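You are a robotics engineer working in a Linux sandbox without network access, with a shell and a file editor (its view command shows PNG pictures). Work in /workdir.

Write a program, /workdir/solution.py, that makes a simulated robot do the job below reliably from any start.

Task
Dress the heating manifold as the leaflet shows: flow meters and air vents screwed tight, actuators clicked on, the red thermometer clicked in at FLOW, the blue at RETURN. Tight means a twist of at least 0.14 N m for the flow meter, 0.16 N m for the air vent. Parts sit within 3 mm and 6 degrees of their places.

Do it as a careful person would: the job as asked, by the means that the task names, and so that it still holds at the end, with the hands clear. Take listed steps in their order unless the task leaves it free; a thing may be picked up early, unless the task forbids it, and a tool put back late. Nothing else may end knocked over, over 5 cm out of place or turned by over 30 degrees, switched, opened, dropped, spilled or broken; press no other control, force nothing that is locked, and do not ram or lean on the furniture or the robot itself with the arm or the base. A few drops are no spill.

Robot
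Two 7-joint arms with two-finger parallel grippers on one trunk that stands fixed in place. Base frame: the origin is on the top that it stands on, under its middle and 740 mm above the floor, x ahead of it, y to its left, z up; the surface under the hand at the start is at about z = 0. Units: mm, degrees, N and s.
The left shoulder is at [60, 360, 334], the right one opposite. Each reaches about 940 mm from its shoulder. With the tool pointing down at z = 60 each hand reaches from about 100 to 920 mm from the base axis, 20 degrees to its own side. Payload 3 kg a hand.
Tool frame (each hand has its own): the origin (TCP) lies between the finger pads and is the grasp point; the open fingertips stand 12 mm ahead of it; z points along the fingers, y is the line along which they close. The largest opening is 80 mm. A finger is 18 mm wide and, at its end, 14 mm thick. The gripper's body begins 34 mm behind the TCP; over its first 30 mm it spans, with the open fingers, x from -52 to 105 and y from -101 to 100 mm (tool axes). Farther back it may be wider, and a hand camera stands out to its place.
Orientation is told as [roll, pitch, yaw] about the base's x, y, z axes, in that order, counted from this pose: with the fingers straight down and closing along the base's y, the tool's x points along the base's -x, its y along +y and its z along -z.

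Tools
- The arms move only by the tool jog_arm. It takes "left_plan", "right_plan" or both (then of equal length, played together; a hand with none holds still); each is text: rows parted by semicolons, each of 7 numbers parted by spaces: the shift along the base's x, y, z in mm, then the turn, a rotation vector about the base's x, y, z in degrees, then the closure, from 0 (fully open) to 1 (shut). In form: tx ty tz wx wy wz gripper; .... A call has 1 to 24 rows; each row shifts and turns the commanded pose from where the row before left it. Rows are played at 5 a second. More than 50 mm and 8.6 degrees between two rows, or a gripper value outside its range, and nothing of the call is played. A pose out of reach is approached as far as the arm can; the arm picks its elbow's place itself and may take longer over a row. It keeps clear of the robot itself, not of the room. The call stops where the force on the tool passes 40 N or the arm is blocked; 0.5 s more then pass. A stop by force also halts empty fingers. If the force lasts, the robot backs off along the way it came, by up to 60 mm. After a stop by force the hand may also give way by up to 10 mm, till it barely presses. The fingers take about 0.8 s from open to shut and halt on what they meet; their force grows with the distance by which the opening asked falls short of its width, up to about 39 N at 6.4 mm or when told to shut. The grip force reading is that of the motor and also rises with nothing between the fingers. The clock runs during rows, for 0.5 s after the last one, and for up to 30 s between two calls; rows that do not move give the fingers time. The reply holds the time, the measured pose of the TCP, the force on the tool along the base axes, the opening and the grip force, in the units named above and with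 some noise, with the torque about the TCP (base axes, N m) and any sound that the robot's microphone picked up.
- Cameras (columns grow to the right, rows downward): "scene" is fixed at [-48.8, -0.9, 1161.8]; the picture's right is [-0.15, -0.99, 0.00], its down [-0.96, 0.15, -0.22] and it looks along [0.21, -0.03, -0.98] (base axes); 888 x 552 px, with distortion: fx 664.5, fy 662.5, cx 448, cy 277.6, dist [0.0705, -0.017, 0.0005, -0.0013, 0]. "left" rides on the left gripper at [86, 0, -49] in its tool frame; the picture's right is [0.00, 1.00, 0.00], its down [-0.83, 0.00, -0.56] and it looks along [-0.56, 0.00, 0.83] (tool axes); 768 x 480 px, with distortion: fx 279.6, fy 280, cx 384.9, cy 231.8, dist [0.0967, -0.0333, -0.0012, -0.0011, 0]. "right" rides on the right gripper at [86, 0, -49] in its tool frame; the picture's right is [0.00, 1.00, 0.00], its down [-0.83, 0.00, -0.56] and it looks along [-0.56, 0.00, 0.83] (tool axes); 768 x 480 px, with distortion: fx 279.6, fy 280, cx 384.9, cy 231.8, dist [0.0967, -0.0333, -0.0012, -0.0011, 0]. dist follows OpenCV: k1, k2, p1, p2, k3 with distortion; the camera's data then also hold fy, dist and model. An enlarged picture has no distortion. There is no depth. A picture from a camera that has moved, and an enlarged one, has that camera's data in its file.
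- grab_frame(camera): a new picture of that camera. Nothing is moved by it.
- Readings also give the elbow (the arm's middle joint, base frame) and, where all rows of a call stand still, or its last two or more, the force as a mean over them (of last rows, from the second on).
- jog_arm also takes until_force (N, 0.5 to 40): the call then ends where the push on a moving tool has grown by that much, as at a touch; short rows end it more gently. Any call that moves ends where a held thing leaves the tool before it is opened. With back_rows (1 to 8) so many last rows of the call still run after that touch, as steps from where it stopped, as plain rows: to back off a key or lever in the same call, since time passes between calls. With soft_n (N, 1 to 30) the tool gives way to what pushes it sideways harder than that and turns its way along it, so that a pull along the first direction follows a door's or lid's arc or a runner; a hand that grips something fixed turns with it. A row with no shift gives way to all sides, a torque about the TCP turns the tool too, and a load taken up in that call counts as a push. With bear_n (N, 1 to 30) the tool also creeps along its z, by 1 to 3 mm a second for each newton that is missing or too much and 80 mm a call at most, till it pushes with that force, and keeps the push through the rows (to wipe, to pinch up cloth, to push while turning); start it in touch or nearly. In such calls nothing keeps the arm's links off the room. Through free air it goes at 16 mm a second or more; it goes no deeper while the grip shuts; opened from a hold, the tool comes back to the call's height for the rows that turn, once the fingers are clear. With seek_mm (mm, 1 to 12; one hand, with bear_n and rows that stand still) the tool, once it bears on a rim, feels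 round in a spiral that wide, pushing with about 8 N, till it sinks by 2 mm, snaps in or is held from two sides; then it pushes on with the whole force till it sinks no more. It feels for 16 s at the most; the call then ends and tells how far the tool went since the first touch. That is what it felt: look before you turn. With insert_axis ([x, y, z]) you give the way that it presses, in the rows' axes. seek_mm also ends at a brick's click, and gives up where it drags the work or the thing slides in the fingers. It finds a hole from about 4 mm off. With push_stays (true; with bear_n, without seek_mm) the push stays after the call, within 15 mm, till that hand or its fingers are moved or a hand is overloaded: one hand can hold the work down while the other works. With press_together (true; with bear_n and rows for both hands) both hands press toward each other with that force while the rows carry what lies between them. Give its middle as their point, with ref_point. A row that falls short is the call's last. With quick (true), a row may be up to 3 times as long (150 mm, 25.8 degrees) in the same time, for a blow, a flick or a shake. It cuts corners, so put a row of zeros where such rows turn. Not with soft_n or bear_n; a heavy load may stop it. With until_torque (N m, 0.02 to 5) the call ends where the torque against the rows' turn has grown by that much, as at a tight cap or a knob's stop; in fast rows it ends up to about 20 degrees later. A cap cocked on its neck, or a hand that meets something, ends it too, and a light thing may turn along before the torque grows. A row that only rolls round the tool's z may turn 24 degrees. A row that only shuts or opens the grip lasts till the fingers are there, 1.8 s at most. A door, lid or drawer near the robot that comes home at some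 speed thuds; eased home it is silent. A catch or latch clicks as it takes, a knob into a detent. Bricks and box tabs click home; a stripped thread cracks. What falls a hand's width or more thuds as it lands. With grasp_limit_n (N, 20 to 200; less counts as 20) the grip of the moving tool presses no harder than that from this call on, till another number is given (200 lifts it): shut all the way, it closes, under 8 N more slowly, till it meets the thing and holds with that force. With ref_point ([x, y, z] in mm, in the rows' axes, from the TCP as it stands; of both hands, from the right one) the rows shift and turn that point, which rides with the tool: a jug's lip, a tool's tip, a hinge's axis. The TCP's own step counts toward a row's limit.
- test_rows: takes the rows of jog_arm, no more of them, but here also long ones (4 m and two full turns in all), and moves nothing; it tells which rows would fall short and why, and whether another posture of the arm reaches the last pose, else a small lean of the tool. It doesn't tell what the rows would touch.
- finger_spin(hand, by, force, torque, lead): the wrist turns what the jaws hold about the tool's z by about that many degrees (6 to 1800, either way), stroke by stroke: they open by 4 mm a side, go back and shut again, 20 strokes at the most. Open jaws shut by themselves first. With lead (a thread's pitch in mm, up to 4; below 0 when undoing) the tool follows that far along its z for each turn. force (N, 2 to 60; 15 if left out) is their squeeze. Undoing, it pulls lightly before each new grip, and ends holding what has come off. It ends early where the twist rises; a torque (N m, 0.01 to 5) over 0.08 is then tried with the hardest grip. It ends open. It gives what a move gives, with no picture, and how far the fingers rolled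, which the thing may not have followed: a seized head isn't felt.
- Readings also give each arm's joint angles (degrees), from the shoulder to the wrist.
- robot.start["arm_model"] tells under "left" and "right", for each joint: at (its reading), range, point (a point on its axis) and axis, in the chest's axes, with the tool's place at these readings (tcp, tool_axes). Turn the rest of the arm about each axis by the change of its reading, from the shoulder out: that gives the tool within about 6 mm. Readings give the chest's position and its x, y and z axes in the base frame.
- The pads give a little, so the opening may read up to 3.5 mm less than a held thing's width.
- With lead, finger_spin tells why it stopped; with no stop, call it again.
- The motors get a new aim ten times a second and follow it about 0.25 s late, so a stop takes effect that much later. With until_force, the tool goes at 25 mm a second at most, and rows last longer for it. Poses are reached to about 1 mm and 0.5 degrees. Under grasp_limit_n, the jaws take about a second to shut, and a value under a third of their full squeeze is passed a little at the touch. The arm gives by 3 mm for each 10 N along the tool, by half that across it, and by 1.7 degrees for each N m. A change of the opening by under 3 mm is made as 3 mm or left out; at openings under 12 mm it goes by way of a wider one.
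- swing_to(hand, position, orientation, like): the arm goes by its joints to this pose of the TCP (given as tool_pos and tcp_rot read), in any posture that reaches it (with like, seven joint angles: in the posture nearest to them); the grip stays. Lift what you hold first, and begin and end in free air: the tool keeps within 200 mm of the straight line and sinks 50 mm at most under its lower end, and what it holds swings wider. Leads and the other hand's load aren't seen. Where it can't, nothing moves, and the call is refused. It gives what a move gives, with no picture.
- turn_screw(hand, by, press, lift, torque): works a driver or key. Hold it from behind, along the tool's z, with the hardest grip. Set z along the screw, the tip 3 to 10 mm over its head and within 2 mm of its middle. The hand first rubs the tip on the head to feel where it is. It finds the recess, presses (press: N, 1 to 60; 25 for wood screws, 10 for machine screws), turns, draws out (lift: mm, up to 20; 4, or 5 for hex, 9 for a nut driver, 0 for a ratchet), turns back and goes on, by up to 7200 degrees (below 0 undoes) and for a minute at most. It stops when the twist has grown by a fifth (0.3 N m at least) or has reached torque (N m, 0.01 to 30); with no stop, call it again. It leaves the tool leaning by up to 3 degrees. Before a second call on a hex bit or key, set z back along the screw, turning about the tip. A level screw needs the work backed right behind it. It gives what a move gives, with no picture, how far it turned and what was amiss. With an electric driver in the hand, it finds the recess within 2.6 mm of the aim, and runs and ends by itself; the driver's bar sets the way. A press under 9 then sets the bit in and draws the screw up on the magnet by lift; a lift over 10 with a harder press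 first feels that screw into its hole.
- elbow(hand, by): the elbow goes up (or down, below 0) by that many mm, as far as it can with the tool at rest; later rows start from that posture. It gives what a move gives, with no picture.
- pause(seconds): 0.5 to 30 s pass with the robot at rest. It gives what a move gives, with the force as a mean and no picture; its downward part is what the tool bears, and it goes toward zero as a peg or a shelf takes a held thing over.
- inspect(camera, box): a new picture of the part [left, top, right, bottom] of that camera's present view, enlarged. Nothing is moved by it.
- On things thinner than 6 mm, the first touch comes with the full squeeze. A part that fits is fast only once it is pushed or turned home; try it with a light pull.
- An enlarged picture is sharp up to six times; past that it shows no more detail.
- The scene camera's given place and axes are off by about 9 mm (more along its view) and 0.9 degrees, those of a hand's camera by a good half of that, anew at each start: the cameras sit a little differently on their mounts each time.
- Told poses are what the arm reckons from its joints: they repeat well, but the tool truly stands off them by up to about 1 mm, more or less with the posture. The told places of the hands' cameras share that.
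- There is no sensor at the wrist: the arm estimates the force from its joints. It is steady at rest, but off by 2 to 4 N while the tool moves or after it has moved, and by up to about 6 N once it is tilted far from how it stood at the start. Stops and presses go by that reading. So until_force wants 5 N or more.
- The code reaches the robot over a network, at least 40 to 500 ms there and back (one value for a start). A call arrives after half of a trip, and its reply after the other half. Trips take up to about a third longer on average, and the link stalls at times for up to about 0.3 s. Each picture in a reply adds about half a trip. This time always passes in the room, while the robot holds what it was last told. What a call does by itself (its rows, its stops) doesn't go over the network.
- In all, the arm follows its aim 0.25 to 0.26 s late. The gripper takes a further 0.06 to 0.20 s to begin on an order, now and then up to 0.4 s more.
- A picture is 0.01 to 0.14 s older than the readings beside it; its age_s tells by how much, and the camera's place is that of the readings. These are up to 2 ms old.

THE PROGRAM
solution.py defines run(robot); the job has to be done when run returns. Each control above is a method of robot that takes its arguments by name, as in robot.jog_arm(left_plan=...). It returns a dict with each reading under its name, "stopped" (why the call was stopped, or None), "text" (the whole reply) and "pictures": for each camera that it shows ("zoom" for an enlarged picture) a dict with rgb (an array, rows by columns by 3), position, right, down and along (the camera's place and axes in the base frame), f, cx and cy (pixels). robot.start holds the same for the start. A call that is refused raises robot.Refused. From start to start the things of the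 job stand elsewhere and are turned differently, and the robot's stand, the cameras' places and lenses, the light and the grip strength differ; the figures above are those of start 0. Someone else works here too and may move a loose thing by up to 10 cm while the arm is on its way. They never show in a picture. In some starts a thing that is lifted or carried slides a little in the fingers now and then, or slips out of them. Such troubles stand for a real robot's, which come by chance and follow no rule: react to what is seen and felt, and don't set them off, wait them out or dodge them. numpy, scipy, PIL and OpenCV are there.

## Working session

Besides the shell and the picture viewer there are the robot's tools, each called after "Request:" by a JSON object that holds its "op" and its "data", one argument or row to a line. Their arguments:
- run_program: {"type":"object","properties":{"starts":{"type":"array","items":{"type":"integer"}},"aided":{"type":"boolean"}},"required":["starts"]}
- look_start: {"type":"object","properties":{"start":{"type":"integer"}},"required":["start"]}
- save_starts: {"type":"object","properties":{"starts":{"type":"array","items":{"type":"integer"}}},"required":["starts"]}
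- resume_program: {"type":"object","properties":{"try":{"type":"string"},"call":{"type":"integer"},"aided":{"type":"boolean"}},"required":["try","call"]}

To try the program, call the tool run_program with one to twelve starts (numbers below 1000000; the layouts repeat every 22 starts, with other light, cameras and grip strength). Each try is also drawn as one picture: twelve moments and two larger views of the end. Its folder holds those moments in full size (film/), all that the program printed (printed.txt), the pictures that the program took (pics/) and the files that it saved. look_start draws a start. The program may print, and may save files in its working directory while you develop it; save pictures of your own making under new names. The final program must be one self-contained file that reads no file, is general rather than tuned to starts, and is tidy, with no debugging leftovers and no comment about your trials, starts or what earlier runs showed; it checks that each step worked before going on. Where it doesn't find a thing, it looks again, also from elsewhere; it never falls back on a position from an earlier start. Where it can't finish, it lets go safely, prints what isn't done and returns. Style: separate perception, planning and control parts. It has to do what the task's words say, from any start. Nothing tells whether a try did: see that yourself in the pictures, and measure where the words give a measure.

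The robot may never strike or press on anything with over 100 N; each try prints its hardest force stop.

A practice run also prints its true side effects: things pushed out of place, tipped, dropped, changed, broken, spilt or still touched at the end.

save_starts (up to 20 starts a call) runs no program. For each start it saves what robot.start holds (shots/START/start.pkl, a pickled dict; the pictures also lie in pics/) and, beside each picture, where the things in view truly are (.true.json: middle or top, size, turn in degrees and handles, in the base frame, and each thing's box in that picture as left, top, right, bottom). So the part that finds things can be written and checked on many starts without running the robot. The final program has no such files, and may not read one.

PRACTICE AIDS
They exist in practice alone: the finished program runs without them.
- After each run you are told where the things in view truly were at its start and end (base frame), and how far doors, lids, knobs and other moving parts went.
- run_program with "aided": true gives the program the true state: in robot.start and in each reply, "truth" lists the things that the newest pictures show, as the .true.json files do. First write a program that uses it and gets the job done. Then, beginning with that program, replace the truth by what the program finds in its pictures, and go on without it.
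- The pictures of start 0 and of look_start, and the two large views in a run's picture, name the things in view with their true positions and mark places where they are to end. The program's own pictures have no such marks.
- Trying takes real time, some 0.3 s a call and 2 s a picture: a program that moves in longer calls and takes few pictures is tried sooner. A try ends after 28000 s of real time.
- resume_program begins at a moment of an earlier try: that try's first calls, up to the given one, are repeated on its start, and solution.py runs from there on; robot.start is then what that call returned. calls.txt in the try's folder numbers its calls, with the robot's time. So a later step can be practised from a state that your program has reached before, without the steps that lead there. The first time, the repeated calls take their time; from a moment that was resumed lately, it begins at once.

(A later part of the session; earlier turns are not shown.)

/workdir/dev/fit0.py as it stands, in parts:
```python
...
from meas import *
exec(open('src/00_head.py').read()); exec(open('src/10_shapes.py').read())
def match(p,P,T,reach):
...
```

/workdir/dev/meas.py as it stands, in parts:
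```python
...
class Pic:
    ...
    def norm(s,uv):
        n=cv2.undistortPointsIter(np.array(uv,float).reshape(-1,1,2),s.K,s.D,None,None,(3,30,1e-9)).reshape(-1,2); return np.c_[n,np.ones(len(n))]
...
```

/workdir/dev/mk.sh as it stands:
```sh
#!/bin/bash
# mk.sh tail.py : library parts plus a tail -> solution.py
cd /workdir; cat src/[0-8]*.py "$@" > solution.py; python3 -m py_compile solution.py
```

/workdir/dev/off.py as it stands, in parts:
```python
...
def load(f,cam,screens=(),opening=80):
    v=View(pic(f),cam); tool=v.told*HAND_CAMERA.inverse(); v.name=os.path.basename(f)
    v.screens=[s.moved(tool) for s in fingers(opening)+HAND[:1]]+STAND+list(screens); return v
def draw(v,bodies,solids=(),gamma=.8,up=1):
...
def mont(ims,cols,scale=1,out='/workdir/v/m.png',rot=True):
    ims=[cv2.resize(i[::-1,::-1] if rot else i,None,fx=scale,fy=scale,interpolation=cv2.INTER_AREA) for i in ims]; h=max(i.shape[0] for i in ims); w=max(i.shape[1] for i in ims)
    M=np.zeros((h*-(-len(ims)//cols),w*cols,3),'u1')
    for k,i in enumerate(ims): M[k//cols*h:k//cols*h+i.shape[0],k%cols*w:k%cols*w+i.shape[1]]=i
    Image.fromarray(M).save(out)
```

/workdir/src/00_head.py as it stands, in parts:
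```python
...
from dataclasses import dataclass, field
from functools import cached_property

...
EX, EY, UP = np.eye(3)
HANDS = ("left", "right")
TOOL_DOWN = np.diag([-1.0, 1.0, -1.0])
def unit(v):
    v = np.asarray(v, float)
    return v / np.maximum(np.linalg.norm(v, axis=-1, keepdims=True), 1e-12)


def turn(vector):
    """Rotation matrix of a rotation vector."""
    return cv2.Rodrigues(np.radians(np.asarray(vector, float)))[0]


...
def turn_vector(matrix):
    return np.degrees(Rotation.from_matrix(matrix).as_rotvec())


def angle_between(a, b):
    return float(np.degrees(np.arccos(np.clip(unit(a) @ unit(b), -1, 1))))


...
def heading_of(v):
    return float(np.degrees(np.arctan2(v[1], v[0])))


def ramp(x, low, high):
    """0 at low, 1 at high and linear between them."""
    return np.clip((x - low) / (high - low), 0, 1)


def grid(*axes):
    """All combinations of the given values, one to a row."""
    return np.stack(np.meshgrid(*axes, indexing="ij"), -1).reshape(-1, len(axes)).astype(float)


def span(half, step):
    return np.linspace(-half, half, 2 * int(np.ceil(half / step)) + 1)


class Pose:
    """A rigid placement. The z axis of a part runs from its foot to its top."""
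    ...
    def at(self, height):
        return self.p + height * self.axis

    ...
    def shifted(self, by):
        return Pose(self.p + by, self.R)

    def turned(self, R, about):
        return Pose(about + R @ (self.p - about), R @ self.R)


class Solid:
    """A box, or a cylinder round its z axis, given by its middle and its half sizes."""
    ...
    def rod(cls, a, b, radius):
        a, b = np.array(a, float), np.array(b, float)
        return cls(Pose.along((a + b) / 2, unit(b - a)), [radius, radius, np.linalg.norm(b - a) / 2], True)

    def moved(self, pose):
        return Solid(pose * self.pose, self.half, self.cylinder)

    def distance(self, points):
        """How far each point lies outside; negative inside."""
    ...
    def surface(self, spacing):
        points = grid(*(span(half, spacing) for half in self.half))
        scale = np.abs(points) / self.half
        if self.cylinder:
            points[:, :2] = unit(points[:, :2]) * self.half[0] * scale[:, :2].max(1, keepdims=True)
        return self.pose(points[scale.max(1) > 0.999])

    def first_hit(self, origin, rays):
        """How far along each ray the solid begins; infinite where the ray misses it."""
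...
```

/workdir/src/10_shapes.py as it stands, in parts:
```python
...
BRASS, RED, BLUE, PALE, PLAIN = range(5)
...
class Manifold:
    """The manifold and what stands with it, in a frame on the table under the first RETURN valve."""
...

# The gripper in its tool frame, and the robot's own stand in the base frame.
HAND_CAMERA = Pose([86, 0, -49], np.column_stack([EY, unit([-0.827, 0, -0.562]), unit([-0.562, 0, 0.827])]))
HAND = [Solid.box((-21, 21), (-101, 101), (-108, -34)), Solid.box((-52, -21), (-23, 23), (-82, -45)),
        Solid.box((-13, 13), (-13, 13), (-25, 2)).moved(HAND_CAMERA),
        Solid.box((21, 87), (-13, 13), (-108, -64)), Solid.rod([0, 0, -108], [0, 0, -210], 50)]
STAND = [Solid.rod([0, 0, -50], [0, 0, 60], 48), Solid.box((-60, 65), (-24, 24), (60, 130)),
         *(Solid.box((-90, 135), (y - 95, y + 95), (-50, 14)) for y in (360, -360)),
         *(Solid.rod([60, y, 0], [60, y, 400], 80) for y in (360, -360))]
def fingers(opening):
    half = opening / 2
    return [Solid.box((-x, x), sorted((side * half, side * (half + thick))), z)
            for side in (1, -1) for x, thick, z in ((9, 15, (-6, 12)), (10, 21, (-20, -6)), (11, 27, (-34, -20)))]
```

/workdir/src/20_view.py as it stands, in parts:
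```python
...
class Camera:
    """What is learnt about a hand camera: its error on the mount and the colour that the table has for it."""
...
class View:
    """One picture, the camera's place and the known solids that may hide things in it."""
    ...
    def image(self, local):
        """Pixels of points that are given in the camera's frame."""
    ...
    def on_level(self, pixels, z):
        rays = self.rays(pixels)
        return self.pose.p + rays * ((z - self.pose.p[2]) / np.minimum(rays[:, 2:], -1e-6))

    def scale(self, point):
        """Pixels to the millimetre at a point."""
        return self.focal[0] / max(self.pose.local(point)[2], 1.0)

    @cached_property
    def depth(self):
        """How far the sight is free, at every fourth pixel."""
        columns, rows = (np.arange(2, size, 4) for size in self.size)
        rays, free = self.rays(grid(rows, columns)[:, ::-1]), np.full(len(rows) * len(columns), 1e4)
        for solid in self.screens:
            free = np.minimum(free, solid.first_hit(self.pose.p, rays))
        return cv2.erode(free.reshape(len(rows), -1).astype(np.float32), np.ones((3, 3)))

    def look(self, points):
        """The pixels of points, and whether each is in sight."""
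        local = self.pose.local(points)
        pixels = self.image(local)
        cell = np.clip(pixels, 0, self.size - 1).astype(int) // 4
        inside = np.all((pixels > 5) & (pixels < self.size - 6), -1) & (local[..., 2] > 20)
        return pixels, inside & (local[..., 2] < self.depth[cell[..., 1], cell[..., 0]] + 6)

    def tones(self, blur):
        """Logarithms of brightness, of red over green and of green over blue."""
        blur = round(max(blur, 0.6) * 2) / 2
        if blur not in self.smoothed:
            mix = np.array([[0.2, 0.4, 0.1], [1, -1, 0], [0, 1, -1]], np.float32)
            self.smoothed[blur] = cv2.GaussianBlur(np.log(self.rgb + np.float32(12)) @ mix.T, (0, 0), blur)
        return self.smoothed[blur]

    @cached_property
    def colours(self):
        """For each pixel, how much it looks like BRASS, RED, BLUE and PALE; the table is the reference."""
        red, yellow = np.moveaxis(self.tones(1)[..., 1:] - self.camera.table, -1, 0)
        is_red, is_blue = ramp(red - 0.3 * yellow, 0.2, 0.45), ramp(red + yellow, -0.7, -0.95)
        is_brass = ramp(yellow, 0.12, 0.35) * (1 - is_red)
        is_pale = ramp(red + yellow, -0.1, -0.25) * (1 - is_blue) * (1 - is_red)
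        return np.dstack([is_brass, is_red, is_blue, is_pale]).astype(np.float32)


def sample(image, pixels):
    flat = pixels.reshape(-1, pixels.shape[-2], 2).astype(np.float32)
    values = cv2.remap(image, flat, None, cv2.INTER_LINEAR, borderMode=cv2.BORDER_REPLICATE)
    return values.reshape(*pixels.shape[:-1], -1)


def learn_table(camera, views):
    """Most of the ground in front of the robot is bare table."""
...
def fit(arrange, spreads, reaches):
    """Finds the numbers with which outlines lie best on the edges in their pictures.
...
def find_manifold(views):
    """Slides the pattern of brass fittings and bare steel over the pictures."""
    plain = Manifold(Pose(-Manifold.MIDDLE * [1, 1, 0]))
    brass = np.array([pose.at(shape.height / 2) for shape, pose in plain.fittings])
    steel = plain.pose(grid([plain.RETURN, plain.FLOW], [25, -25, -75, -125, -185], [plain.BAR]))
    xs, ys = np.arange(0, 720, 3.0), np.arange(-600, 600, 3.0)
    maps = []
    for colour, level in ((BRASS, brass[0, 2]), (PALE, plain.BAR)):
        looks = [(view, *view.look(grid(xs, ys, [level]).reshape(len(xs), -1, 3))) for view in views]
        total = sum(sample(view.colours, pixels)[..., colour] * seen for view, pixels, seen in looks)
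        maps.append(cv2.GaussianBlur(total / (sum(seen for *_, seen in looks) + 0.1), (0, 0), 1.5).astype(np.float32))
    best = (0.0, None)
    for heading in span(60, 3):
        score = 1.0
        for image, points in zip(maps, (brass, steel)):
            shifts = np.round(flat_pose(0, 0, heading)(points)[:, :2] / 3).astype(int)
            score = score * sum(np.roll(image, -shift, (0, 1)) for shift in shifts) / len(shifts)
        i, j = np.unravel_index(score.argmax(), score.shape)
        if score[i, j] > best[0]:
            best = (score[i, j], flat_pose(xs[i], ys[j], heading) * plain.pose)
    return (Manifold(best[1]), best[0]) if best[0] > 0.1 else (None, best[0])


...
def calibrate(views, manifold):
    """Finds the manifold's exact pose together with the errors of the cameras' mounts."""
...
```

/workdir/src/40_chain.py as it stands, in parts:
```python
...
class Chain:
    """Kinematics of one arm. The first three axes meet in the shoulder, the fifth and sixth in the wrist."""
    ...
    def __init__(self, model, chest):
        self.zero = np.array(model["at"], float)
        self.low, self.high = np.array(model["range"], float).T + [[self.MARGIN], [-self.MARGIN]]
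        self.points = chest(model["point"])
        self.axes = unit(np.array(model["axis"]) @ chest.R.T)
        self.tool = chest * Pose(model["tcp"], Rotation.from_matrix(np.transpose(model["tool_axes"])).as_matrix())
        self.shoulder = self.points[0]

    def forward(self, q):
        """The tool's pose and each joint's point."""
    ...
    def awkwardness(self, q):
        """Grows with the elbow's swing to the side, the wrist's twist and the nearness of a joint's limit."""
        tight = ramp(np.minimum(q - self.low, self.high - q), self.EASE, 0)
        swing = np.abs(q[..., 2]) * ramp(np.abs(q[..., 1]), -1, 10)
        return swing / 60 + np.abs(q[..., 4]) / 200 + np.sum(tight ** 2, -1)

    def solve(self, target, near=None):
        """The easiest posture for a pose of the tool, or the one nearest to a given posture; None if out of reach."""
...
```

View /workdir/v/m.png

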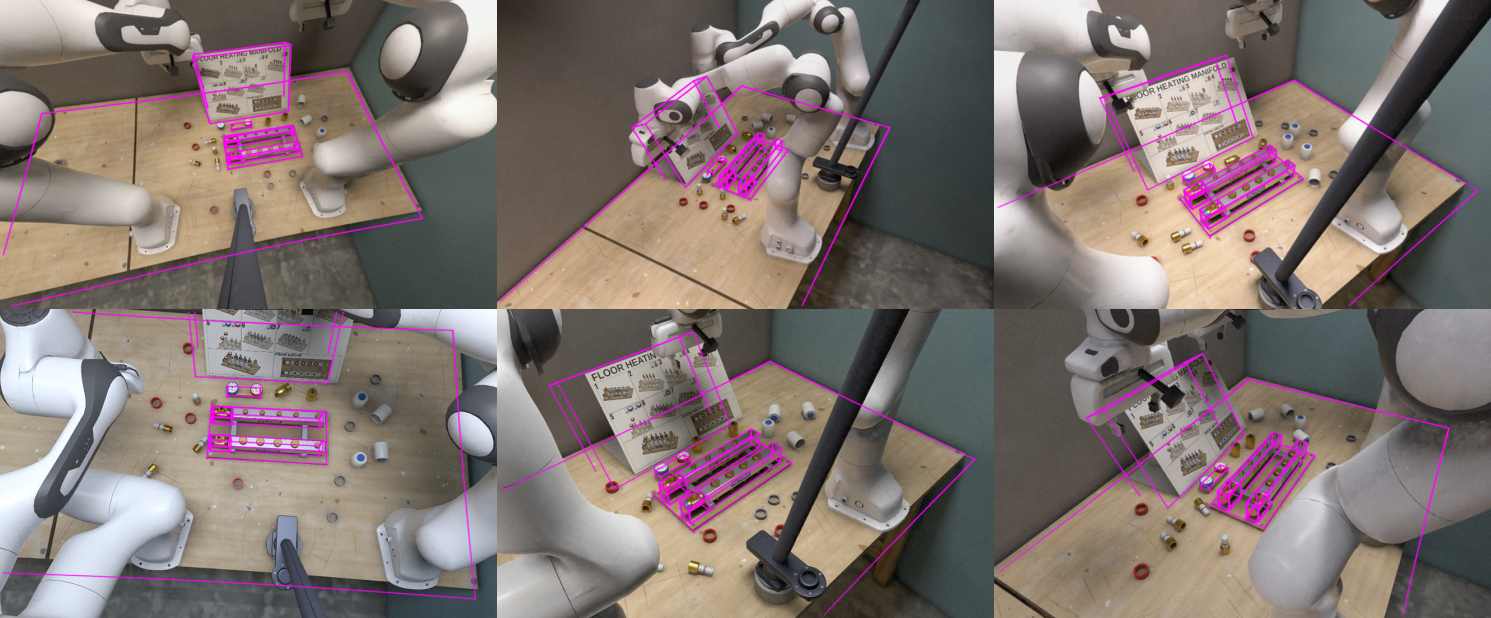

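```bash
cd /workdir && python3 - <<'E'
s=open('src/10_shapes.py').read()
old=s[s.index('    @cached_property\n    def solids(self):\n        """Board'):s.index('# The gripper in its tool frame')]
new='''    @cached_property
    def solids(self):
        """Board, bars, ball valves, the thermometers' rack and the two walls of the corner."""
        own = [Solid.box((-41, 131), (-255, 110), (-50, 10)), Solid.box((164, 194), (-42, 62), (-50, 24)),
               Solid.box((435, 900), (-900, 1500), (-50, 2000)), Solid.box((-900, 900), (-1200, -660), (-50, 2000))]
        for bar in (self.FLOW, self.RETURN):
            own += [Solid.box((bar - 16, bar + 16), (-233, 101), (10, self.BAR)),
                    Solid.box((bar - 19, bar + 19), (40, 101), (10, self.BAR - 2))]
        return [solid.moved(self.pose) for solid in own]

    def on_table(self, points):
        """Which points lie over the part of the table where the job is laid out."""
        x, y, _ = np.moveaxis(self.pose.local(points), -1, 0)
        return (x > -370) & (x < 425) & (y > -655) & (y < 640)


class Leaflet:
    """The sloping sheet, in a frame at the middle of its foot with z up the slope."""

    width, height = 430.0, 308.0
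    USUAL = Pose([234, -44, 0], turn(30 * EY))

    @classmethod
    def solid(cls, pose, wider=0.0):
        half = cls.width / 2 + wider
        return Solid.box((0, 150), (-half, half), (-90, cls.height + 4)).moved(pose)

    @classmethod
    def edges(cls, pose, eye, spacing):
        foot, side = span(cls.width / 2, 4 * spacing), np.arange(0, cls.height / 2, 4 * spacing)
        points = np.vstack([grid([0], foot, [0]), grid([0], [-cls.width / 2, cls.width / 2], side)])
        return pose(points), np.repeat([EY, UP], [len(foot), 2 * len(side)], 0) @ pose.R.T


'''
s=s.replace(old,new)
s=s.replace("Solid.box((-60, 65), (-24, 24), (60, 130)),","Solid.box((-60, 65), (-24, 24), (60, 130)),\n         Solid.rod([0, 0, 130], [0, 0, 1300], 30),")
open('src/10_shapes.py','w').write(s)
s=open('src/20_view.py').read()
s=s.replace("    return (Manifold(best[1]), best[0]) if best[0] > 0.1 else (None, best[0])","    return Manifold(best[1]) if best[0] > 0.3 else None")
s+='''def find_leaflet(views, manifold):
    """The leaflet stands behind the manifold, more or less to one side."""
    usual = manifold.pose * Leaflet.USUAL
    ys = span(600, 2)
    strip = usual(grid([0], ys, [10, 25, 40, 55]).reshape(len(ys), -1, 3))
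    looks = [(view, *view.look(strip)) for view in views]
    pale = sum(np.sum((sample(view.colours, pixels)[..., PALE] - 0.5) * seen, 1) for view, pixels, seen in looks)
    pale /= sum(seen.sum(1) for *_, seen in looks) + 0.1
    rough = usual * Pose(EY * ys[np.convolve(pale, np.ones(int(Leaflet.width / 2)), "same").argmax()])

    def place(numbers):
        return rough.turned(turn(numbers[2] * UP), rough.p).shifted([*numbers[:2], 0])

    return place(fit(lambda numbers: [(view, Leaflet, place(numbers)) for view in views], (10, 10, 3), (12, 8, 5, 3)))


'''
open('src/20_view.py','w').write(s)
E
cat > src/45_world.py <<'E'
@dataclass(eq=False)
class Part:
    kind: Kind
    pose: Pose
    seated: bool = False

    @property
    def solids(self):
        return [solid.moved(self.pose) for solid in self.kind.solids]

    @property
    def middle(self):
        return self.kind.middle(self.pose)


@cache
def hand_points(opening):
    return np.vstack([solid.surface(11) for solid in HAND] + [solid.surface(7) for solid in fingers(opening)])


def load_points(kind, pose):
    return pose(np.vstack([solid.surface(7) for solid in kind.solids]))


class Obstacles:
    """A set of solids, and how far points keep from them."""

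    FAR = 60.0

    def __init__(self, solids):
        self.solids = solids
        self.p, self.R = (np.array([getattr(solid.pose, name) for solid in solids]) for name in "pR")
        self.half = np.array([solid.half for solid in solids])

    def _box_gaps(self, points):
        local = np.abs((points - self.p[:, None]) @ self.R)
        return np.linalg.norm(np.maximum(local - self.half[:, None], 0), axis=2)

    def gap(self, points, radii=0.0):
        """The least distance between the solids and balls round the points, FAR at the most."""
        cells = np.round(points / 50)
        _, first = np.unique(cells @ [1e6, 1e3, 1], return_index=True)
        bounds = self._box_gaps(cells[first] * 50).min(1) - 44 - np.max(radii)
        least = self.FAR
        for i in np.argsort(bounds):
            if bounds[i] >= least or least < 0:
                break
            least = min(least, np.min(self.solids[i].distance(points) - radii))
        return least


class World:
    """Everything that is known to be on the table, and where the arms are."""

    def __init__(self, chains):
        self.chains, self.joints = chains, {}
        self.manifold, self.leaflet, self.parts = None, None, []
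        self.surveyed = False

    def furniture(self):
        if self.manifold is None:
            return list(STAND)
        leaflet = [Leaflet.solid(self.leaflet)] if self.leaflet else []
        return STAND + self.manifold.solids + leaflet

    def unknown(self):
        """Room that has to stay free until it has been looked at."""
        if self.surveyed:
            return []
        low = Solid.box((-200, 900), (-900, 900), (-50, 90))
        if self.manifold is None:
            return [low, Solid.box((590, 900), (-900, 900), (0, 280)), Solid.box((-200, 900), (-900, -520), (0, 2000))]
        return [low, Leaflet.solid((self.manifold.pose * Leaflet.USUAL).shifted(-20 * EX), wider=150)]

    def arm_solids(self, side):
        tool, points = self.chains[side].forward(self.joints[side])
        links = [Solid.rod(a - 50 * unit(b - a), b + 50 * unit(b - a), radius)
                 for a, b, radius in ((points[0], points[3], 90), (points[3], points[4], 80))]
        return links + [Solid.rod(tool.at(12), tool.at(-270), 115)]

    def obstacles(self, side, but=()):
        """What one arm has to keep clear of."""
        solids = self.furniture() + self.unknown() + self.arm_solids(other(side))
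        if self.manifold:
            solids += [Solid.rod(pose.p, pose.at(shape.height), shape.radius) for shape, pose in self.manifold.fittings]
        return Obstacles(solids + [solid for part in self.parts if part not in but for solid in part.solids])


def other(side):
    return HANDS[1 - HANDS.index(side)]


def arm_gap(chain, q, obstacles):
    """How far the elbow, the forearm and the wrist keep from the table and the obstacles."""
    tool, points = chain.forward(q)
    elbow, wrist = points[3], points[4]
    balls = np.vstack([np.linspace(elbow, wrist, 7), tool.at(-210), tool([40, -40, -135]), tool([40, 40, -135])])
    radii = np.array([80, 80, 75, 70, 70, 70, 65, 60, 35, 35])
    return min(obstacles.gap(balls, radii), np.min(balls[:, 2] - radii))


class Router:
    """Finds ways for one arm through free air, as postures that are joined by straight lines in joint space."""

    GAP = 15.0

    def __init__(self, world, side, body, but=()):
        self.chain, self.body, self.obstacles = world.chains[side], body, world.obstacles(side, but)

    def gap(self, q):
        points = self.chain.forward(q)[0](self.body)
        return min(self.obstacles.gap(points), points[:, 2].min(), arm_gap(self.chain, q, self.obstacles))

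    def _leg(self, a, b):
        """Postures along a straight leg, closer together where it passes near something; None if it is blocked."""
        count = int(np.abs(b - a).max() / 4) + 2
        line = np.linspace(a, b, count)
        ends = [min(self.GAP, self.gap(q)) - 2 for q in (a, b)]
        stops, last, least = [], a, np.inf
        for i, q in enumerate(line[1:], 1):
            gap = self.gap(q)
            if gap < min(self.GAP, ends[0] + 2 * i, ends[1] + 2 * (count - 1 - i)):
                return None
            least = min(least, gap)
            if i == count - 1 or np.abs(q - last)[:6].max() > (60 if least >= Obstacles.FAR else 25):
                stops.append(q)
                last, least = q, np.inf
        return stops

    def _raised(self, q, height):
        """A posture like q with the tool at a height, and drawn in toward the arm's easy reach."""
        tool, shoulder = self.chain.forward(q)[0], self.chain.shoulder
        out = (tool.p - shoulder) * [1, 1, 0]
        reach = np.linalg.norm(out)
        pull = unit(out) * (np.clip(reach, 400, 480) - reach) * ramp(height, 200, 320)
        return self.chain.solve(tool.shifted(pull + max(0.0, height - tool.p[2]) * UP), q)

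    def route(self, start, goal):
        ways = [[]]
        for height in (200, 280, 380):
            first, last = self._raised(start, height), self._raised(goal, height)
            ways += [[first], [last], [first, last]]
        neutral = self.chain.neutral
        ways += [[*way[:1], neutral, *way[1:]] for way in ways[::3]]
        for way in ways:
            if any(q is None for q in way):
                continue
            stops = []
            for a, b in itertools.pairwise([start, *way, goal]):
                leg = self._leg(a, b)
                if leg is None:
                    break
                stops += leg
            else:
                return stops
        return None


def camera_over(target, distance, heading, lean):
    """The tool's pose with which its camera looks at a point, leaning from straight down toward a heading."""
    R = turn(heading * UP) @ turn((angle_between(HAND_CAMERA.axis, UP) - lean) * EY) @ TOOL_DOWN
    return Pose(target - R @ HAND_CAMERA.at(distance), R)


def vantages(world, side, target, distance, heading, lean, body):
    """Postures from which a hand camera sees a point, the nearest to the wanted view first."""
    router, found = Router(world, side, body), []
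    for swing, tip, back in grid([0, 30, -30, 60, -60, 90, -90], [0, 12, 25], [1, 1.25]):
        tool = camera_over(target, distance * back, heading + swing, lean + tip)
        found.append((abs(swing) / 60 + tip / 20 + (back - 1) * 3, tool))
    for _, tool in sorted(found, key=lambda entry: entry[0]):
        q = router.chain.solve(tool)
        if q is None or router.chain.awkwardness(q) > 1 or router.gap(q) < 35:
            continue
        if min(solid.first_hit(tool(HAND_CAMERA.p), (target - tool(HAND_CAMERA.p))[None])[0]
               for solid in world.furniture()) > 0.9:
            yield q


E
python3 - <<'E'
s=open('/workdir/src/00_head.py').read()
s=s.replace("from functools import cached_property","from functools import cache, cached_property")
open('/workdir/src/00_head.py','w').write(s)
s=open('/workdir/src/40_chain.py').read()
s=s.replace("        self.shoulder = self.points[0]\n","        self.shoulder = self.points[0]\n        self.neutral = np.array([10.0, -25.0, 0.0, 135.0, 0.0, 80.0, 0.0])\n")
open('/workdir/src/40_chain.py','w').write(s)
E
cat > src/60_arm.py <<'E'
# ======================================================================================
# Control
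# ======================================================================================

STILL = np.zeros(6)


class Trouble(Exception):
    """A step did not go as planned."""


class Link:
    """Passes calls to the robot and keeps its newest readings."""

    def __init__(self, robot):
        self.robot = robot
        self.readings = dict(robot.start)

    def __call__(self, name, **arguments):
        try:
            reply = getattr(self.robot, name)(**arguments)
        except self.robot.Refused as refusal:
            raise Trouble(f"{name} was refused: {refusal}") from None
        if "time" in reply:
            self.readings = reply
        return reply


class Arm:
    """One arm with its gripper and its camera."""

    def __init__(self, link, side):
        self.link, self.side, self.camera = link, side, Camera()
        start = link.robot.start
        chest = Pose(start["chest position"], np.transpose(start["chest axes"]))
        self.chain = Chain(start["arm_model"][side], chest)
        self.closure = float(np.clip(1 - self.width / 80, 0, 1))

    def _read(self, name):
        return np.array(self.link.readings[f"{self.side}_{name}"], float)

    @property
    def pose(self):
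        R = Rotation.from_euler("xyz", self._read("tcp_rot"), degrees=True).as_matrix()
        return Pose(self._read("tool_pos"), R @ TOOL_DOWN)

    @property
    def joints(self):
        return self._read("joint angles")

    @property
    def width(self):
        return float(self._read("grip_width"))

    @property
    def force(self):
        return self._read("wrist_force")

    def _plan(self, rows):
        text = ";".join(" ".join(f"{value:.3f}" for value in (*row, self.closure)) for row in rows)
        return {f"{self.side}_plan": text}

    def jog(self, rows, **options):
        return self.link("jog_arm", **self._plan(rows), **options)

    def _offset(self, target):
        pose = self.pose
        return np.r_[target.p - pose.p, turn_vector(target.R @ pose.R.T)]

    def line(self, target, step=30.0, **options):
        """Moves straight to a pose; returns the last reply."""
        while True:
            offset = self._offset(target)
            count = max(1, int(np.ceil(max(np.linalg.norm(offset[:3]) / step, np.linalg.norm(offset[3:]) / 8))))
            before = self.pose
            reply = self.jog([offset / count] * min(count, 23) + [np.zeros(6)], **options)
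            if count <= 23 or reply["stopped"] or np.linalg.norm(self.pose.p - before.p) < step:
                return reply

    def is_at(self, target, distance, angle):
        offset = self._offset(target)
        return np.linalg.norm(offset[:3]) < distance and np.linalg.norm(offset[3:]) < angle

    def swing(self, q):
        target = self.chain.forward(q)[0]
        rpy = Rotation.from_matrix(target.R @ TOOL_DOWN.T).as_euler("xyz", degrees=True)
        reply = self.link("swing_to", hand=self.side, position=target.p.round(2).tolist(),
                          orientation=rpy.round(3).tolist(), like=np.round(q, 1).tolist())
        if not self.is_at(target, 10, 5):
            raise Trouble(f"the {self.side} arm stopped on its way: {reply['stopped']}")

    def set_opening(self, width):
        self.closure = float(np.clip(1 - width / 80, 0, 1))
        return self.jog([STILL] * 2)

    def _view(self, picture, screens):
        return View(picture, self.camera, [solid.moved(self.pose) for solid in fingers(self.width)] + screens)

    def picture(self, screens):
        return self._view(self.link("grab_frame", camera=self.side)["pictures"][self.side], screens)

    def close_up(self, point, radius, screens):
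        """An enlarged picture of a ball round a point."""
        lens = self._view(self.link.robot.start["pictures"][self.side], [])
        local = (self.pose * HAND_CAMERA * self.camera.error).local(point)
        half = np.minimum(lens.focal[0] * radius / max(local[2], 20) * np.array([1.6, 1]), lens.size / 2)
        middle = np.clip(lens.image(local), half, lens.size - half)
        box = np.round(np.r_[middle - half, middle + half]).astype(int).tolist()
        return self._view(self.link("inspect", camera=self.side, box=box)["pictures"]["zoom"], screens)


E
cat > src/70_crew.py <<'E'
class Crew:
    """The two arms in their world: moving through free air and looking about."""

    SURVEY = {"left": ((170, 330), (-30, 330), (-50, 120), (170, 110)),
              "right": ((170, -480), (-20, -480), (-50, -230), (170, -220))}

    def __init__(self, robot):
        self.link = Link(robot)
        self.arms = {side: Arm(self.link, side) for side in HANDS}
        self.world = World({side: arm.chain for side, arm in self.arms.items()})
        self.note_postures()

    def note_postures(self):
        self.world.joints = {side: arm.joints for side, arm in self.arms.items()}

    def body(self, arm):
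        return hand_points(round(arm.width))

    def travel(self, arm, goal):
        self.note_postures()
        stops = Router(self.world, arm.side, self.body(arm)).route(arm.joints, goal)
        if stops is None:
            raise Trouble(f"the {arm.side} arm finds no free way")
        for q in stops:
            arm.swing(q)
        self.note_postures()

    def park(self, arm):
        goal = self.world.parked(arm.side)
        if np.abs(arm.joints - goal).max() > 8:
            self.travel(arm, goal)

    def screens(self, arm):
        return self.world.furniture() + self.world.arm_solids(other(arm.side))

    def face(self, arm, target, distance, heading, lean):
        """Brings a hand camera to look at a point; tells whether it got there."""
        options = vantages(self.world, arm.side, target, distance, heading, lean, self.body(arm))
        for q in itertools.islice(options, 3):
            try:
                self.travel(arm, q)
            except Trouble:
                continue
            arm.jog([STILL])
            return True
        return False

    def survey(self):
        world = self.world
        scene = View(self.link.robot.start["pictures"]["scene"], Camera())
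        learn_table(scene.camera, [scene])
        world.manifold = find_manifold([scene])
        views, near = [], []
        for side, way in (("left", -1), ("right", 1)):
            arm, own = self.arms[side], []
            self.park(self.arms[other(side)])
            for place in self.SURVEY[side]:
                if self.face(arm, world.manifold.pose([*place, 0]), 330, 0, 3):
                    own.append(arm.picture(self.screens(arm)))
            middle = world.manifold.pose(Manifold.MIDDLE)
            for heading, radius in ((0, 125), (90, 160), (170, 125)):
                if self.face(arm, middle, 250, way * heading, 24):
                    own.append(arm.picture(self.screens(arm)))
                    near.append(arm.close_up(middle, radius, self.screens(arm)))
            learn_table(arm.camera, own)
            views += own
        return views, near


E
python3 - <<'E'
s=open('/workdir/src/45_world.py').read()
s=s.replace('''    def arm_solids(self, side):''','''    def parked(self, side):
        """A folded posture high above the arm's own base, with the hand's flat side toward the wall."""
        return np.array([-5.0 if side == "left" else 5.0, -40.0, 0.0, 130.0, 0.0, 90.0, -90.0])

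    def arm_solids(self, side):''')
open('/workdir/src/45_world.py','w').write(s)
E
cat > dev/t_survey.py <<'E'
import pickle,time
np.set_printoptions(precision=1,suppress=True,linewidth=200)
def run(robot):
    truth={}; call=Link.__call__
    def spy(self,name,**k):
        try: r=call(self,name,**k)
        except Trouble as e: print(e); raise
        for t in r.get('truth',[]): truth.setdefault((t['name'],tuple(t['centre'])),t)
        if r.get('stopped'): print(name,r['stopped'])
        return r
    Link.__call__=spy
    c=Crew(robot); t=time.time(); v,n=c.survey(); print(len(v),len(n),round(time.time()-t),round(time.process_time()))
    a=c.arms['right']; a.close_up(c.world.manifold.pose([330,-44,130]),60,[])
    pickle.dump(list(truth.values()),open('truth.pkl','wb'))
E
dev/mk.sh dev/t_survey.py
cat >> dev/off.py <<'E'
def start(n): return pickle.load(open(f'/workdir/shots/{n}/start.pkl','rb'))
class Fake:
    """kinematic stand-in for the robot"""
    class Refused(Exception): pass
    def __init__(s,n):
        s.start=start(n); s.r={k:v for k,v in s.start.items() if k not in('pictures','arm_model')}; s.n=0
        s.ch={h:Chain(s.start['arm_model'][h],Pose(s.start['chest position'],np.transpose(s.start['chest axes']))) for h in HANDS}
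    def swing_to(s,hand,position,orientation,like):
        s.n+=1; s.r=dict(s.r); s.r.update({hand+'_tool_pos':position,hand+'_tcp_rot':orientation,hand+'_joint angles':like}); return s.r
    def jog_arm(s,**k): return s.r
    def grab_frame(s,camera): print('   pic',camera,np.round(s.r[camera+'_tool_pos']),np.round(s.r[camera+'_tcp_rot']),np.round(s.r[camera+'_joint angles']),s.n); return {'pictures':s.start['pictures']}
    def inspect(s,camera,box): return {'pictures':{'zoom':s.start['pictures'][camera]}}
E
cat > /tmp/t.py <<'E'
exec(open('/workdir/dev/off.py').read())
for n in (3,1):
    c=Crew(Fake(n)); t=time.time(); print([c.arms[h].chain.forward(c.world.parked(h))[0].p for h in HANDS],c.arms['right'].chain.forward(c.world.parked('right'))[1][3]); c.survey(); print(time.time()-t)
E
python3 /tmp/t.py
```

```text
[array([390.78, 388.82, 504.62]), array([ 390.71, -331.15,  504.52])] [ -79.41 -372.29  629.12]
   pic left [465. 499. 243.] [-0. 31. -0.] [-16.   4.   0. 125.  -8.  81. -12.] 3
   pic left [265. 499. 243.] [ 0. 31.  0.] [-25. -29.   0. 159. -13.  78. -19.] 4
   pic left [245. 289. 243.] [ 0. 31.  0.] [ 14. -38.   0. 166.   7.  83.  11.] 6
   pic left [465. 279. 243.] [ 0. 31.  0.] [  8.   2.   2. 127.   5.  81.   7.] 7
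   pic left [283.  99. 231.] [-0. 10. -0.] [ 46. -24.   0. 158.   9.  53.  40.] 8
   pic left [309. 125. 231.] [  0.  10. -90.] [ 46. -24.  -0. 158.  -9.  53. -38.] 9
   pic left [334. 103. 231.] [   0.   10. -170.] [  45.  -24.   -0.  161.  -14.   37. -114.] 10
   pic right [ 465. -311.  243.] [ 0. 31. -0.] [  2.   2.   3. 128.   3.  81.   4.] 13
   pic right [ 275. -311.  243.] [ 0. 31. -0.] [  9. -32.   0. 162.   5.  82.   7.] 15
   pic right [245. -61. 243.] [ 0. 31.  0.] [ 47. -14.   0. 147.  24.  71.  34.] 17
   pic right [465. -51. 243.] [-0. 31.  0.] [ 31.  15.   0. 111.  16.  82.  25.] 18
   pic right [283.  99. 231.] [-0. 10. -0.] [ 61.   4.   1. 129.  11.  53.  54.] 19
   pic right [309.  73. 231.] [ 0. 10. 90.] [ 62.   4.  -1. 128.  -6.  57. -25.] 20
   pic right [334.  95. 231.] [  0.  10. 170.] [ 60.   4.   1. 131. -14.  43. -99.] 21
1.588754415512085
[array([390.85, 389.  , 504.52]), array([ 390.93, -331.14,  504.47])] [ -79.34 -372.24  629.06]
   pic left [450. 262. 243.] [-0. 31. -0.] [ 12.   0.  -0. 130.   6.  81.   9.] 2
   pic left [250. 262. 243.] [-0. 31.  0.] [ 19. -35.   0. 164.  10.  81.  15.] 3
   pic left [230.  52. 243.] [ 0. 31. -0.] [ 50. -15.   0. 148.  25.  70.  36.] 4
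   pic left [450.  42. 243.] [ 0. 31.  0.] [ 33.  14.   0. 113.  17.  81.  26.] 5
   pic left [ 268. -138.  231.] [-0. 10. -0.] [ 65.   8.  -0. 124.  12.  54.  58.] 7
   pic left [ 294. -112.  231.] [ -0.  10. -90.] [ 65.   8.   0. 122.  -5.  59. -22.] 8
   pic left [ 319. -134.  231.] [   0.   10. -170.] [ 64.   8.  -0. 126. -14.  45. -96.] 9
   pic right [ 450. -548.  243.] [ 0. 31.  0.] [-21.   4.  -0. 125. -11.  80. -16.] 12
   pic right [ 260. -548.  243.] [ 0. 31. -0.] [-32. -25.  -0. 157. -17.  76. -24.] 13
   pic right [ 230. -298.  243.] [-0. 31. -0.] [ 13. -42.  -0. 168.   7.  85.  10.] 15
   pic right [ 450. -288.  243.] [-0. 31. -0.] [ 18.  -0.  -9. 131.   4.  81.   6.] 17
   pic right [ 268. -138.  231.] [-0. 10. -0.] [ 44. -32.  -0. 164.   8.  55.  38.] 18
   pic right [ 294. -164.  231.] [ 0. 10. 90.] [ 44. -32.  -0. 164.  -9.  55. -41.] 19
   pic right [ 319. -142.  231.] [ -0.  10. 170.] [  42.  -32.    0.  168.  -13.   39. -118.] 20
1.4714641571044922
```

Request:
{"op": "run_program", "data": {
  "starts": [3,20],
  "aided": true
}}

```text
start 3: the program ran to its end; ended at 64 s after 56 calls; force stops 0; side effects: none; picture: runs/019_start3/film.png
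truly, at the start (base frame, mm): locking collar middle [289.0, 329.0, 8.0], turned -180.0 degrees; locking collar middle [394.0, 364.0, 8.0], turned -179.0 degrees; adapter ring middle [89.0, -227.0, 6.0], turned 85.0 degrees; adapter ring middle [549.0, -263.0, 6.0], turned 72.0 degrees; locking collar middle [476.0, 386.0, 8.0], turned 14.0 degrees; adapter ring middle [104.0, 7.0, 6.0], turned 20.0 degrees; flow meter middle [351.0, 287.0, 28.0], turned -122.0 degrees; valve actuator middle [361.0, -185.0, 27.0], turned -114.0 degrees; flow meter middle [231.0, 361.0, 11.0], turned -114.0 degrees; valve actuator middle [329.0, -353.0, 21.0], turned 56.0 degrees; flow meter middle [447.0, 312.0, 28.0], turned -55.0 degrees; valve actuator middle [449.0, -216.0, 21.0], turned -90.0 degrees; flow meter middle [286.0, 379.0, 28.0], turned -85.0 degrees; valve actuator middle [442.0, -301.0, 21.0], turned 44.0 degrees; air vent middle [474.0, 0.0, 16.0], turned 45.0 degrees; red thermometer middle [465.0, 107.0, 22.0], turned -90.0 degrees
truly, at the end (base frame, mm): locking collar middle [289.0, 329.0, 8.0], turned -180.0 degrees; adapter ring middle [210.0, 62.0, 6.0], turned 77.0 degrees; locking collar middle [394.0, 364.0, 8.0], turned -179.0 degrees; adapter ring middle [89.0, -227.0, 6.0], turned 85.0 degrees; locking collar middle [198.0, 137.0, 8.0], turned -4.0 degrees; locking collar middle [476.0, 386.0, 8.0], turned 14.0 degrees; adapter ring middle [104.0, 7.0, 6.0], turned 20.0 degrees; flow meter middle [351.0, 287.0, 28.0], turned -122.0 degrees; valve actuator middle [361.0, -185.0, 27.0], turned -114.0 degrees; flow meter middle [231.0, 361.0, 11.0], turned -114.0 degrees; valve actuator middle [329.0, -353.0, 21.0], turned 56.0 degrees; flow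 meter middle [447.0, 312.0, 28.0], turned -55.0 degrees; valve actuator middle [449.0, -216.0, 21.0], turned -90.0 degrees; flow meter middle [286.0, 379.0, 28.0], turned -85.0 degrees; valve actuator middle [442.0, -301.0, 21.0], turned 44.0 degrees; air vent middle [474.0, 0.0, 16.0], turned 45.0 degrees
14 6 39 2

start 20: the program ran to its end; ended at 54 s after 53 calls; force stops 0; side effects: none; picture: runs/019_start20/film.png
truly, at the start (base frame, mm): locking collar middle [75.0, -61.0, 8.0], turned -60.0 degrees; adapter ring middle [440.0, -525.0, 6.0], turned 131.0 degrees; locking collar middle [354.0, 300.0, 8.0], turned 40.0 degrees; adapter ring middle [188.0, -213.0, 6.0], turned -103.0 degrees; locking collar middle [102.0, 139.0, 8.0], turned 72.0 degrees; adapter ring middle [200.0, -432.0, 6.0], turned -69.0 degrees; locking collar middle [551.0, 153.0, 8.0], turned 82.0 degrees; adapter ring middle [170.0, -491.0, 6.0], turned -87.0 degrees; flow meter middle [306.0, 102.0, 11.0], turned -171.0 degrees; valve actuator middle [339.0, -360.0, 21.0], turned -94.0 degrees; flow meter middle [248.0, 154.0, 11.0], turned -166.0 degrees; valve actuator middle [329.0, -451.0, 21.0], turned -140.0 degrees; flow meter middle [392.0, 133.0, 28.0], turned -111.0 degrees; valve actuator middle [430.0, -380.0, 21.0], turned -41.0 degrees; flow meter middle [468.0, 133.0, 11.0], turned -88.0 degrees; valve actuator middle [588.0, -436.0, 21.0], turned -131.0 degrees
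truly, at the end (base frame, mm): locking collar middle [75.0, -61.0, 8.0], turned -60.0 degrees; adapter ring middle [440.0, -525.0, 6.0], turned 131.0 degrees; locking collar middle [354.0, 300.0, 8.0], turned 40.0 degrees; adapter ring middle [188.0, -213.0, 6.0], turned -103.0 degrees; locking collar middle [102.0, 139.0, 8.0], turned 72.0 degrees; adapter ring middle [200.0, -432.0, 6.0], turned -69.0 degrees; locking collar middle [551.0, 153.0, 8.0], turned 82.0 degrees; adapter ring middle [170.0, -491.0, 6.0], turned -87.0 degrees; flow meter middle [306.0, 102.0, 11.0], turned -171.0 degrees; valve actuator middle [339.0, -360.0, 21.0], turned -94.0 degrees; flow meter middle [248.0, 154.0, 11.0], turned -166.0 degrees; valve actuator middle [329.0, -451.0, 21.0], turned -140.0 degrees; flow meter middle [392.0, 133.0, 28.0], turned -111.0 degrees; valve actuator middle [430.0, -380.0, 21.0], turned -41.0 degrees; flow meter middle [468.0, 133.0, 11.0], turned -88.0 degrees; valve actuator middle [588.0, -436.0, 21.0], turned -131.0 degrees
14 6 37 2
```

```bash
cd /workdir && cat >> dev/off.py <<'E'
def survey_of(d):
    """calibrated views of a survey run"""
    cams={h:Camera() for h in HANDS}; W=[];Z=[]; last=None
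    for f in sorted(glob.glob(d+'/pics/*.png')):
        k=f[:-4].split('_')[-1]
        if '/000_' in f or k=='scene': continue
        if k=='zoom': Z.append(load(f,cams[last]))
        else: last=k; W.append(load(f,cams[k]))
    Z=Z[:-1]
    for h in HANDS: learn_table(cams[h],[v for v in W if v.camera is cams[h]])
    m=find_manifold(W); m=calibrate(Z,m)
    for v in W+Z: v.screens+=m.solids; v.__dict__.pop('depth',None)
    lf=find_leaflet(W,m)
    for v in W+Z: v.screens.append(Leaflet.solid(lf)); v.__dict__.pop('depth',None)
    return W,Z,m,lf,cams,pickle.load(open(d+'/truth.pkl','rb'))
E
cat > /tmp/t.py <<'E'
exec(open('/workdir/dev/off.py').read())
ims=[]
for d in sorted(glob.glob('runs/019_*')):
    t=time.time(); W,Z,m,lf,cams,T=survey_of(d); print(d,m.pose.p,heading_of(m.pose.R[:,0]),[np.r_[c.error.p,turn_vector(c.error.R)] for c in cams.values()],lf.at(154),heading_of(lf.R[:,1]),[t['centre'] for t in T if t['name']=='leaflet'],len(T),time.time()-t)
    ims+=[draw(v,m.fittings) for v in (Z[0],Z[2],Z[4])]
mont(ims,3,.65)
E
python3 /tmp/t.py
```

```text
runs/019_start20 [284.1  -65.58   0.  ] 0.17963675369862175 [array([ 0.33,  0.82,  0.08, -0.38,  0.12, -0.21]), array([ 0.33, -2.35, -2.79, -0.52,  0.29, -0.12])] [ 593.17 -107.82  133.37] 89.29802449180526 [] 16 3.5091288089752197
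runs/019_start3 [283.83 134.39   0.  ] 0.6730719951422737 [array([-4.2 , -1.04, -2.2 , -0.12,  0.51, -0.18]), array([-1.04, -0.1 , -0.92, -0.22,  0.58, -0.04])] [606.61  81.13 133.37] 90.22987354659479 [] 18 3.4737472534179688
```

View /workdir/v/m.png

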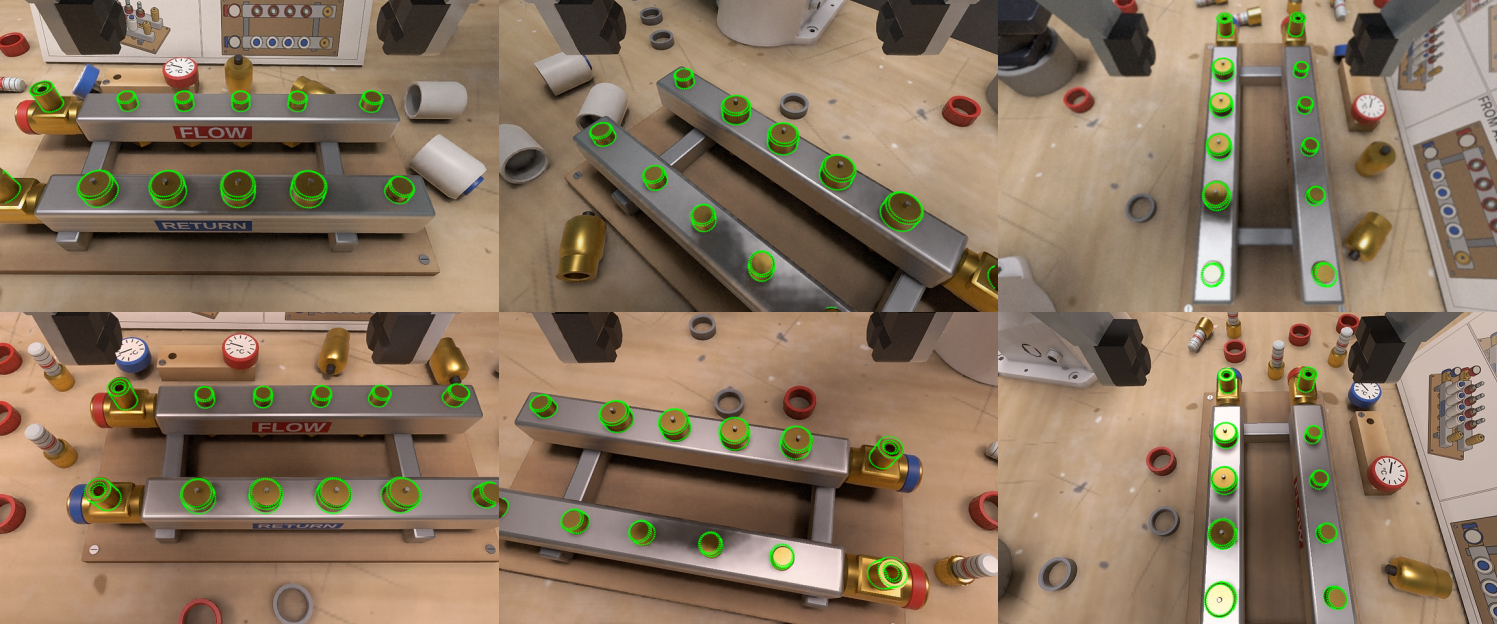

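```bash
cd /workdir && sed -i 's/m=find_manifold(W); m=calibrate(Z,m)/m=find_manifold(W); m=calibrate(Z+[v for v in W if v.look(np.array([p.p for _,p in m.fittings]))[1].sum()>=4],m)/' dev/off.py && cat > /tmp/t.py <<'E'
exec(open('/workdir/dev/off.py').read())
ims=[]
for d in sorted(glob.glob('runs/019_*')):
    t=time.time(); W,Z,m,lf,cams,T=survey_of(d); print(d,m.pose.p,heading_of(m.pose.R[:,0]),[np.r_[c.error.p,turn_vector(c.error.R)] for c in cams.values()],m.pose.local(lf.p),heading_of(lf.R[:,1]),time.time()-t)
    for v in W+Z:
        F=[(s,p) for s,p in m.fittings if v.look(p.at(10)[None])[1][0]]
        if len(F)>3: print('  ',v.name,len(F),fit(lambda x:[(v,s,p.turned(turn(x[3]*UP),m.pose(m.MIDDLE)).shifted(x[:3])) for s,p in F],[3,3,3,1],(1.5,1,.7,.5)))
    for v in W: v.screens.pop(); v.__dict__.pop('depth',None)
    ims+=[draw(v,[(Leaflet,lf)]) for v in (W[3],W[10])]
mont(ims,2,.8)
E
python3 /tmp/t.py
```

```text
runs/019_start20 [284.36 -65.55   0.  ] 0.05814045693332205 [array([ 0.89,  0.71,  0.17, -0.42,  0.01, -0.12]), array([ 0.22, -1.59, -3.29, -0.36,  0.27,  0.02])] [231.92 -41.76   0.  ] 89.11948945188429 5.046222686767578
   005_left.png 4 [ 0.04 -0.31 -0.3  -0.06]
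   008_left.png 4 [ 0.07 -0.06 -0.15 -0.04]
   012_left.png 9 [ 0.13 -0.39 -0.34 -0.02]
   015_left.png 12 [-0.33 -0.14 -0.22  0.01]
   020_left.png 12 [ 0.02 -0.05 -0.32  0.02]
   025_left.png 10 [-0.09 -0.14 -0.14  0.04]
   029_left.png 11 [ 0.08  0.14 -0.08 -0.02]
   043_right.png 9 [-0.42  0.23 -0.22  0.17]
   047_right.png 11 [-0.37  1.39 -1.56  0.07]
   050_right.png 12 [-0.12  0.73 -1.22  0.09]
   055_right.png 12 [-0.15  1.42 -2.41 -0.11]
   059_right.png 11 [ 0.42  1.55 -1.84 -0.11]
   021_zoom.png 11 [ 0.08  0.07 -0.07 -0.02]
   026_zoom.png 10 [-0.01 -0.12  0.11  0.02]
   030_zoom.png 9 [ 0.11 -0.04  0.12 -0.01]
   051_zoom.png 12 [-0.52  0.98 -0.21 -0.06]
   056_zoom.png 12 [-0.    1.58 -1.75 -0.17]
   060_zoom.png 10 [ 0.26  1.79 -1.35 -0.09]
runs/019_start3 [284.28 134.62   0.  ] -0.01377921328381848 [array([-2.  ,  0.53, -2.69,  0.19,  0.06,  0.41]), array([ 0.09,  0.3 , -1.07, -0.15,  0.33,  0.61])] [245.18 -55.86   0.  ] 90.22973783685457 4.97298789024353
   014_left.png 8 [ 0.14 -1.44 -1.06 -0.18]
   018_left.png 10 [-0.1  -0.47 -0.6  -0.13]
   021_left.png 12 [ 1.13 -0.31 -0.41 -0.18]
   026_left.png 12 [ 0.36 -0.07 -0.21 -0.15]
   031_left.png 12 [ 0.94  0.55  0.29 -0.2 ]
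   038_right.png 4 [-0.27  0.32 -0.36  0.1 ]
   043_right.png 4 [ 0.34  0.3  -0.11  0.05]
   048_right.png 10 [ 0.03 -0.4   0.11  0.03]
   051_right.png 12 [-0.45  0.06 -0.42 -0.02]
   055_right.png 12 [-0.15 -0.03 -0.2   0.06]
   060_right.png 10 [-0.01 -0.05 -0.32 -0.  ]
   064_right.png 12 [-0.09  0.25  0.21 -0.  ]
   022_zoom.png 12 [ 1.12 -0.25 -0.04 -0.19]
   027_zoom.png 12 [ 0.46 -0.1  -0.07 -0.16]
   032_zoom.png 11 [ 0.9   0.44  0.38 -0.2 ]
   056_zoom.png 11 [-0.18  0.11  0.16  0.04]
   061_zoom.png 10 [-0.09 -0.01 -0.16  0.01]
   065_zoom.png 11 [-0.2   0.13  0.22 -0.01]
```

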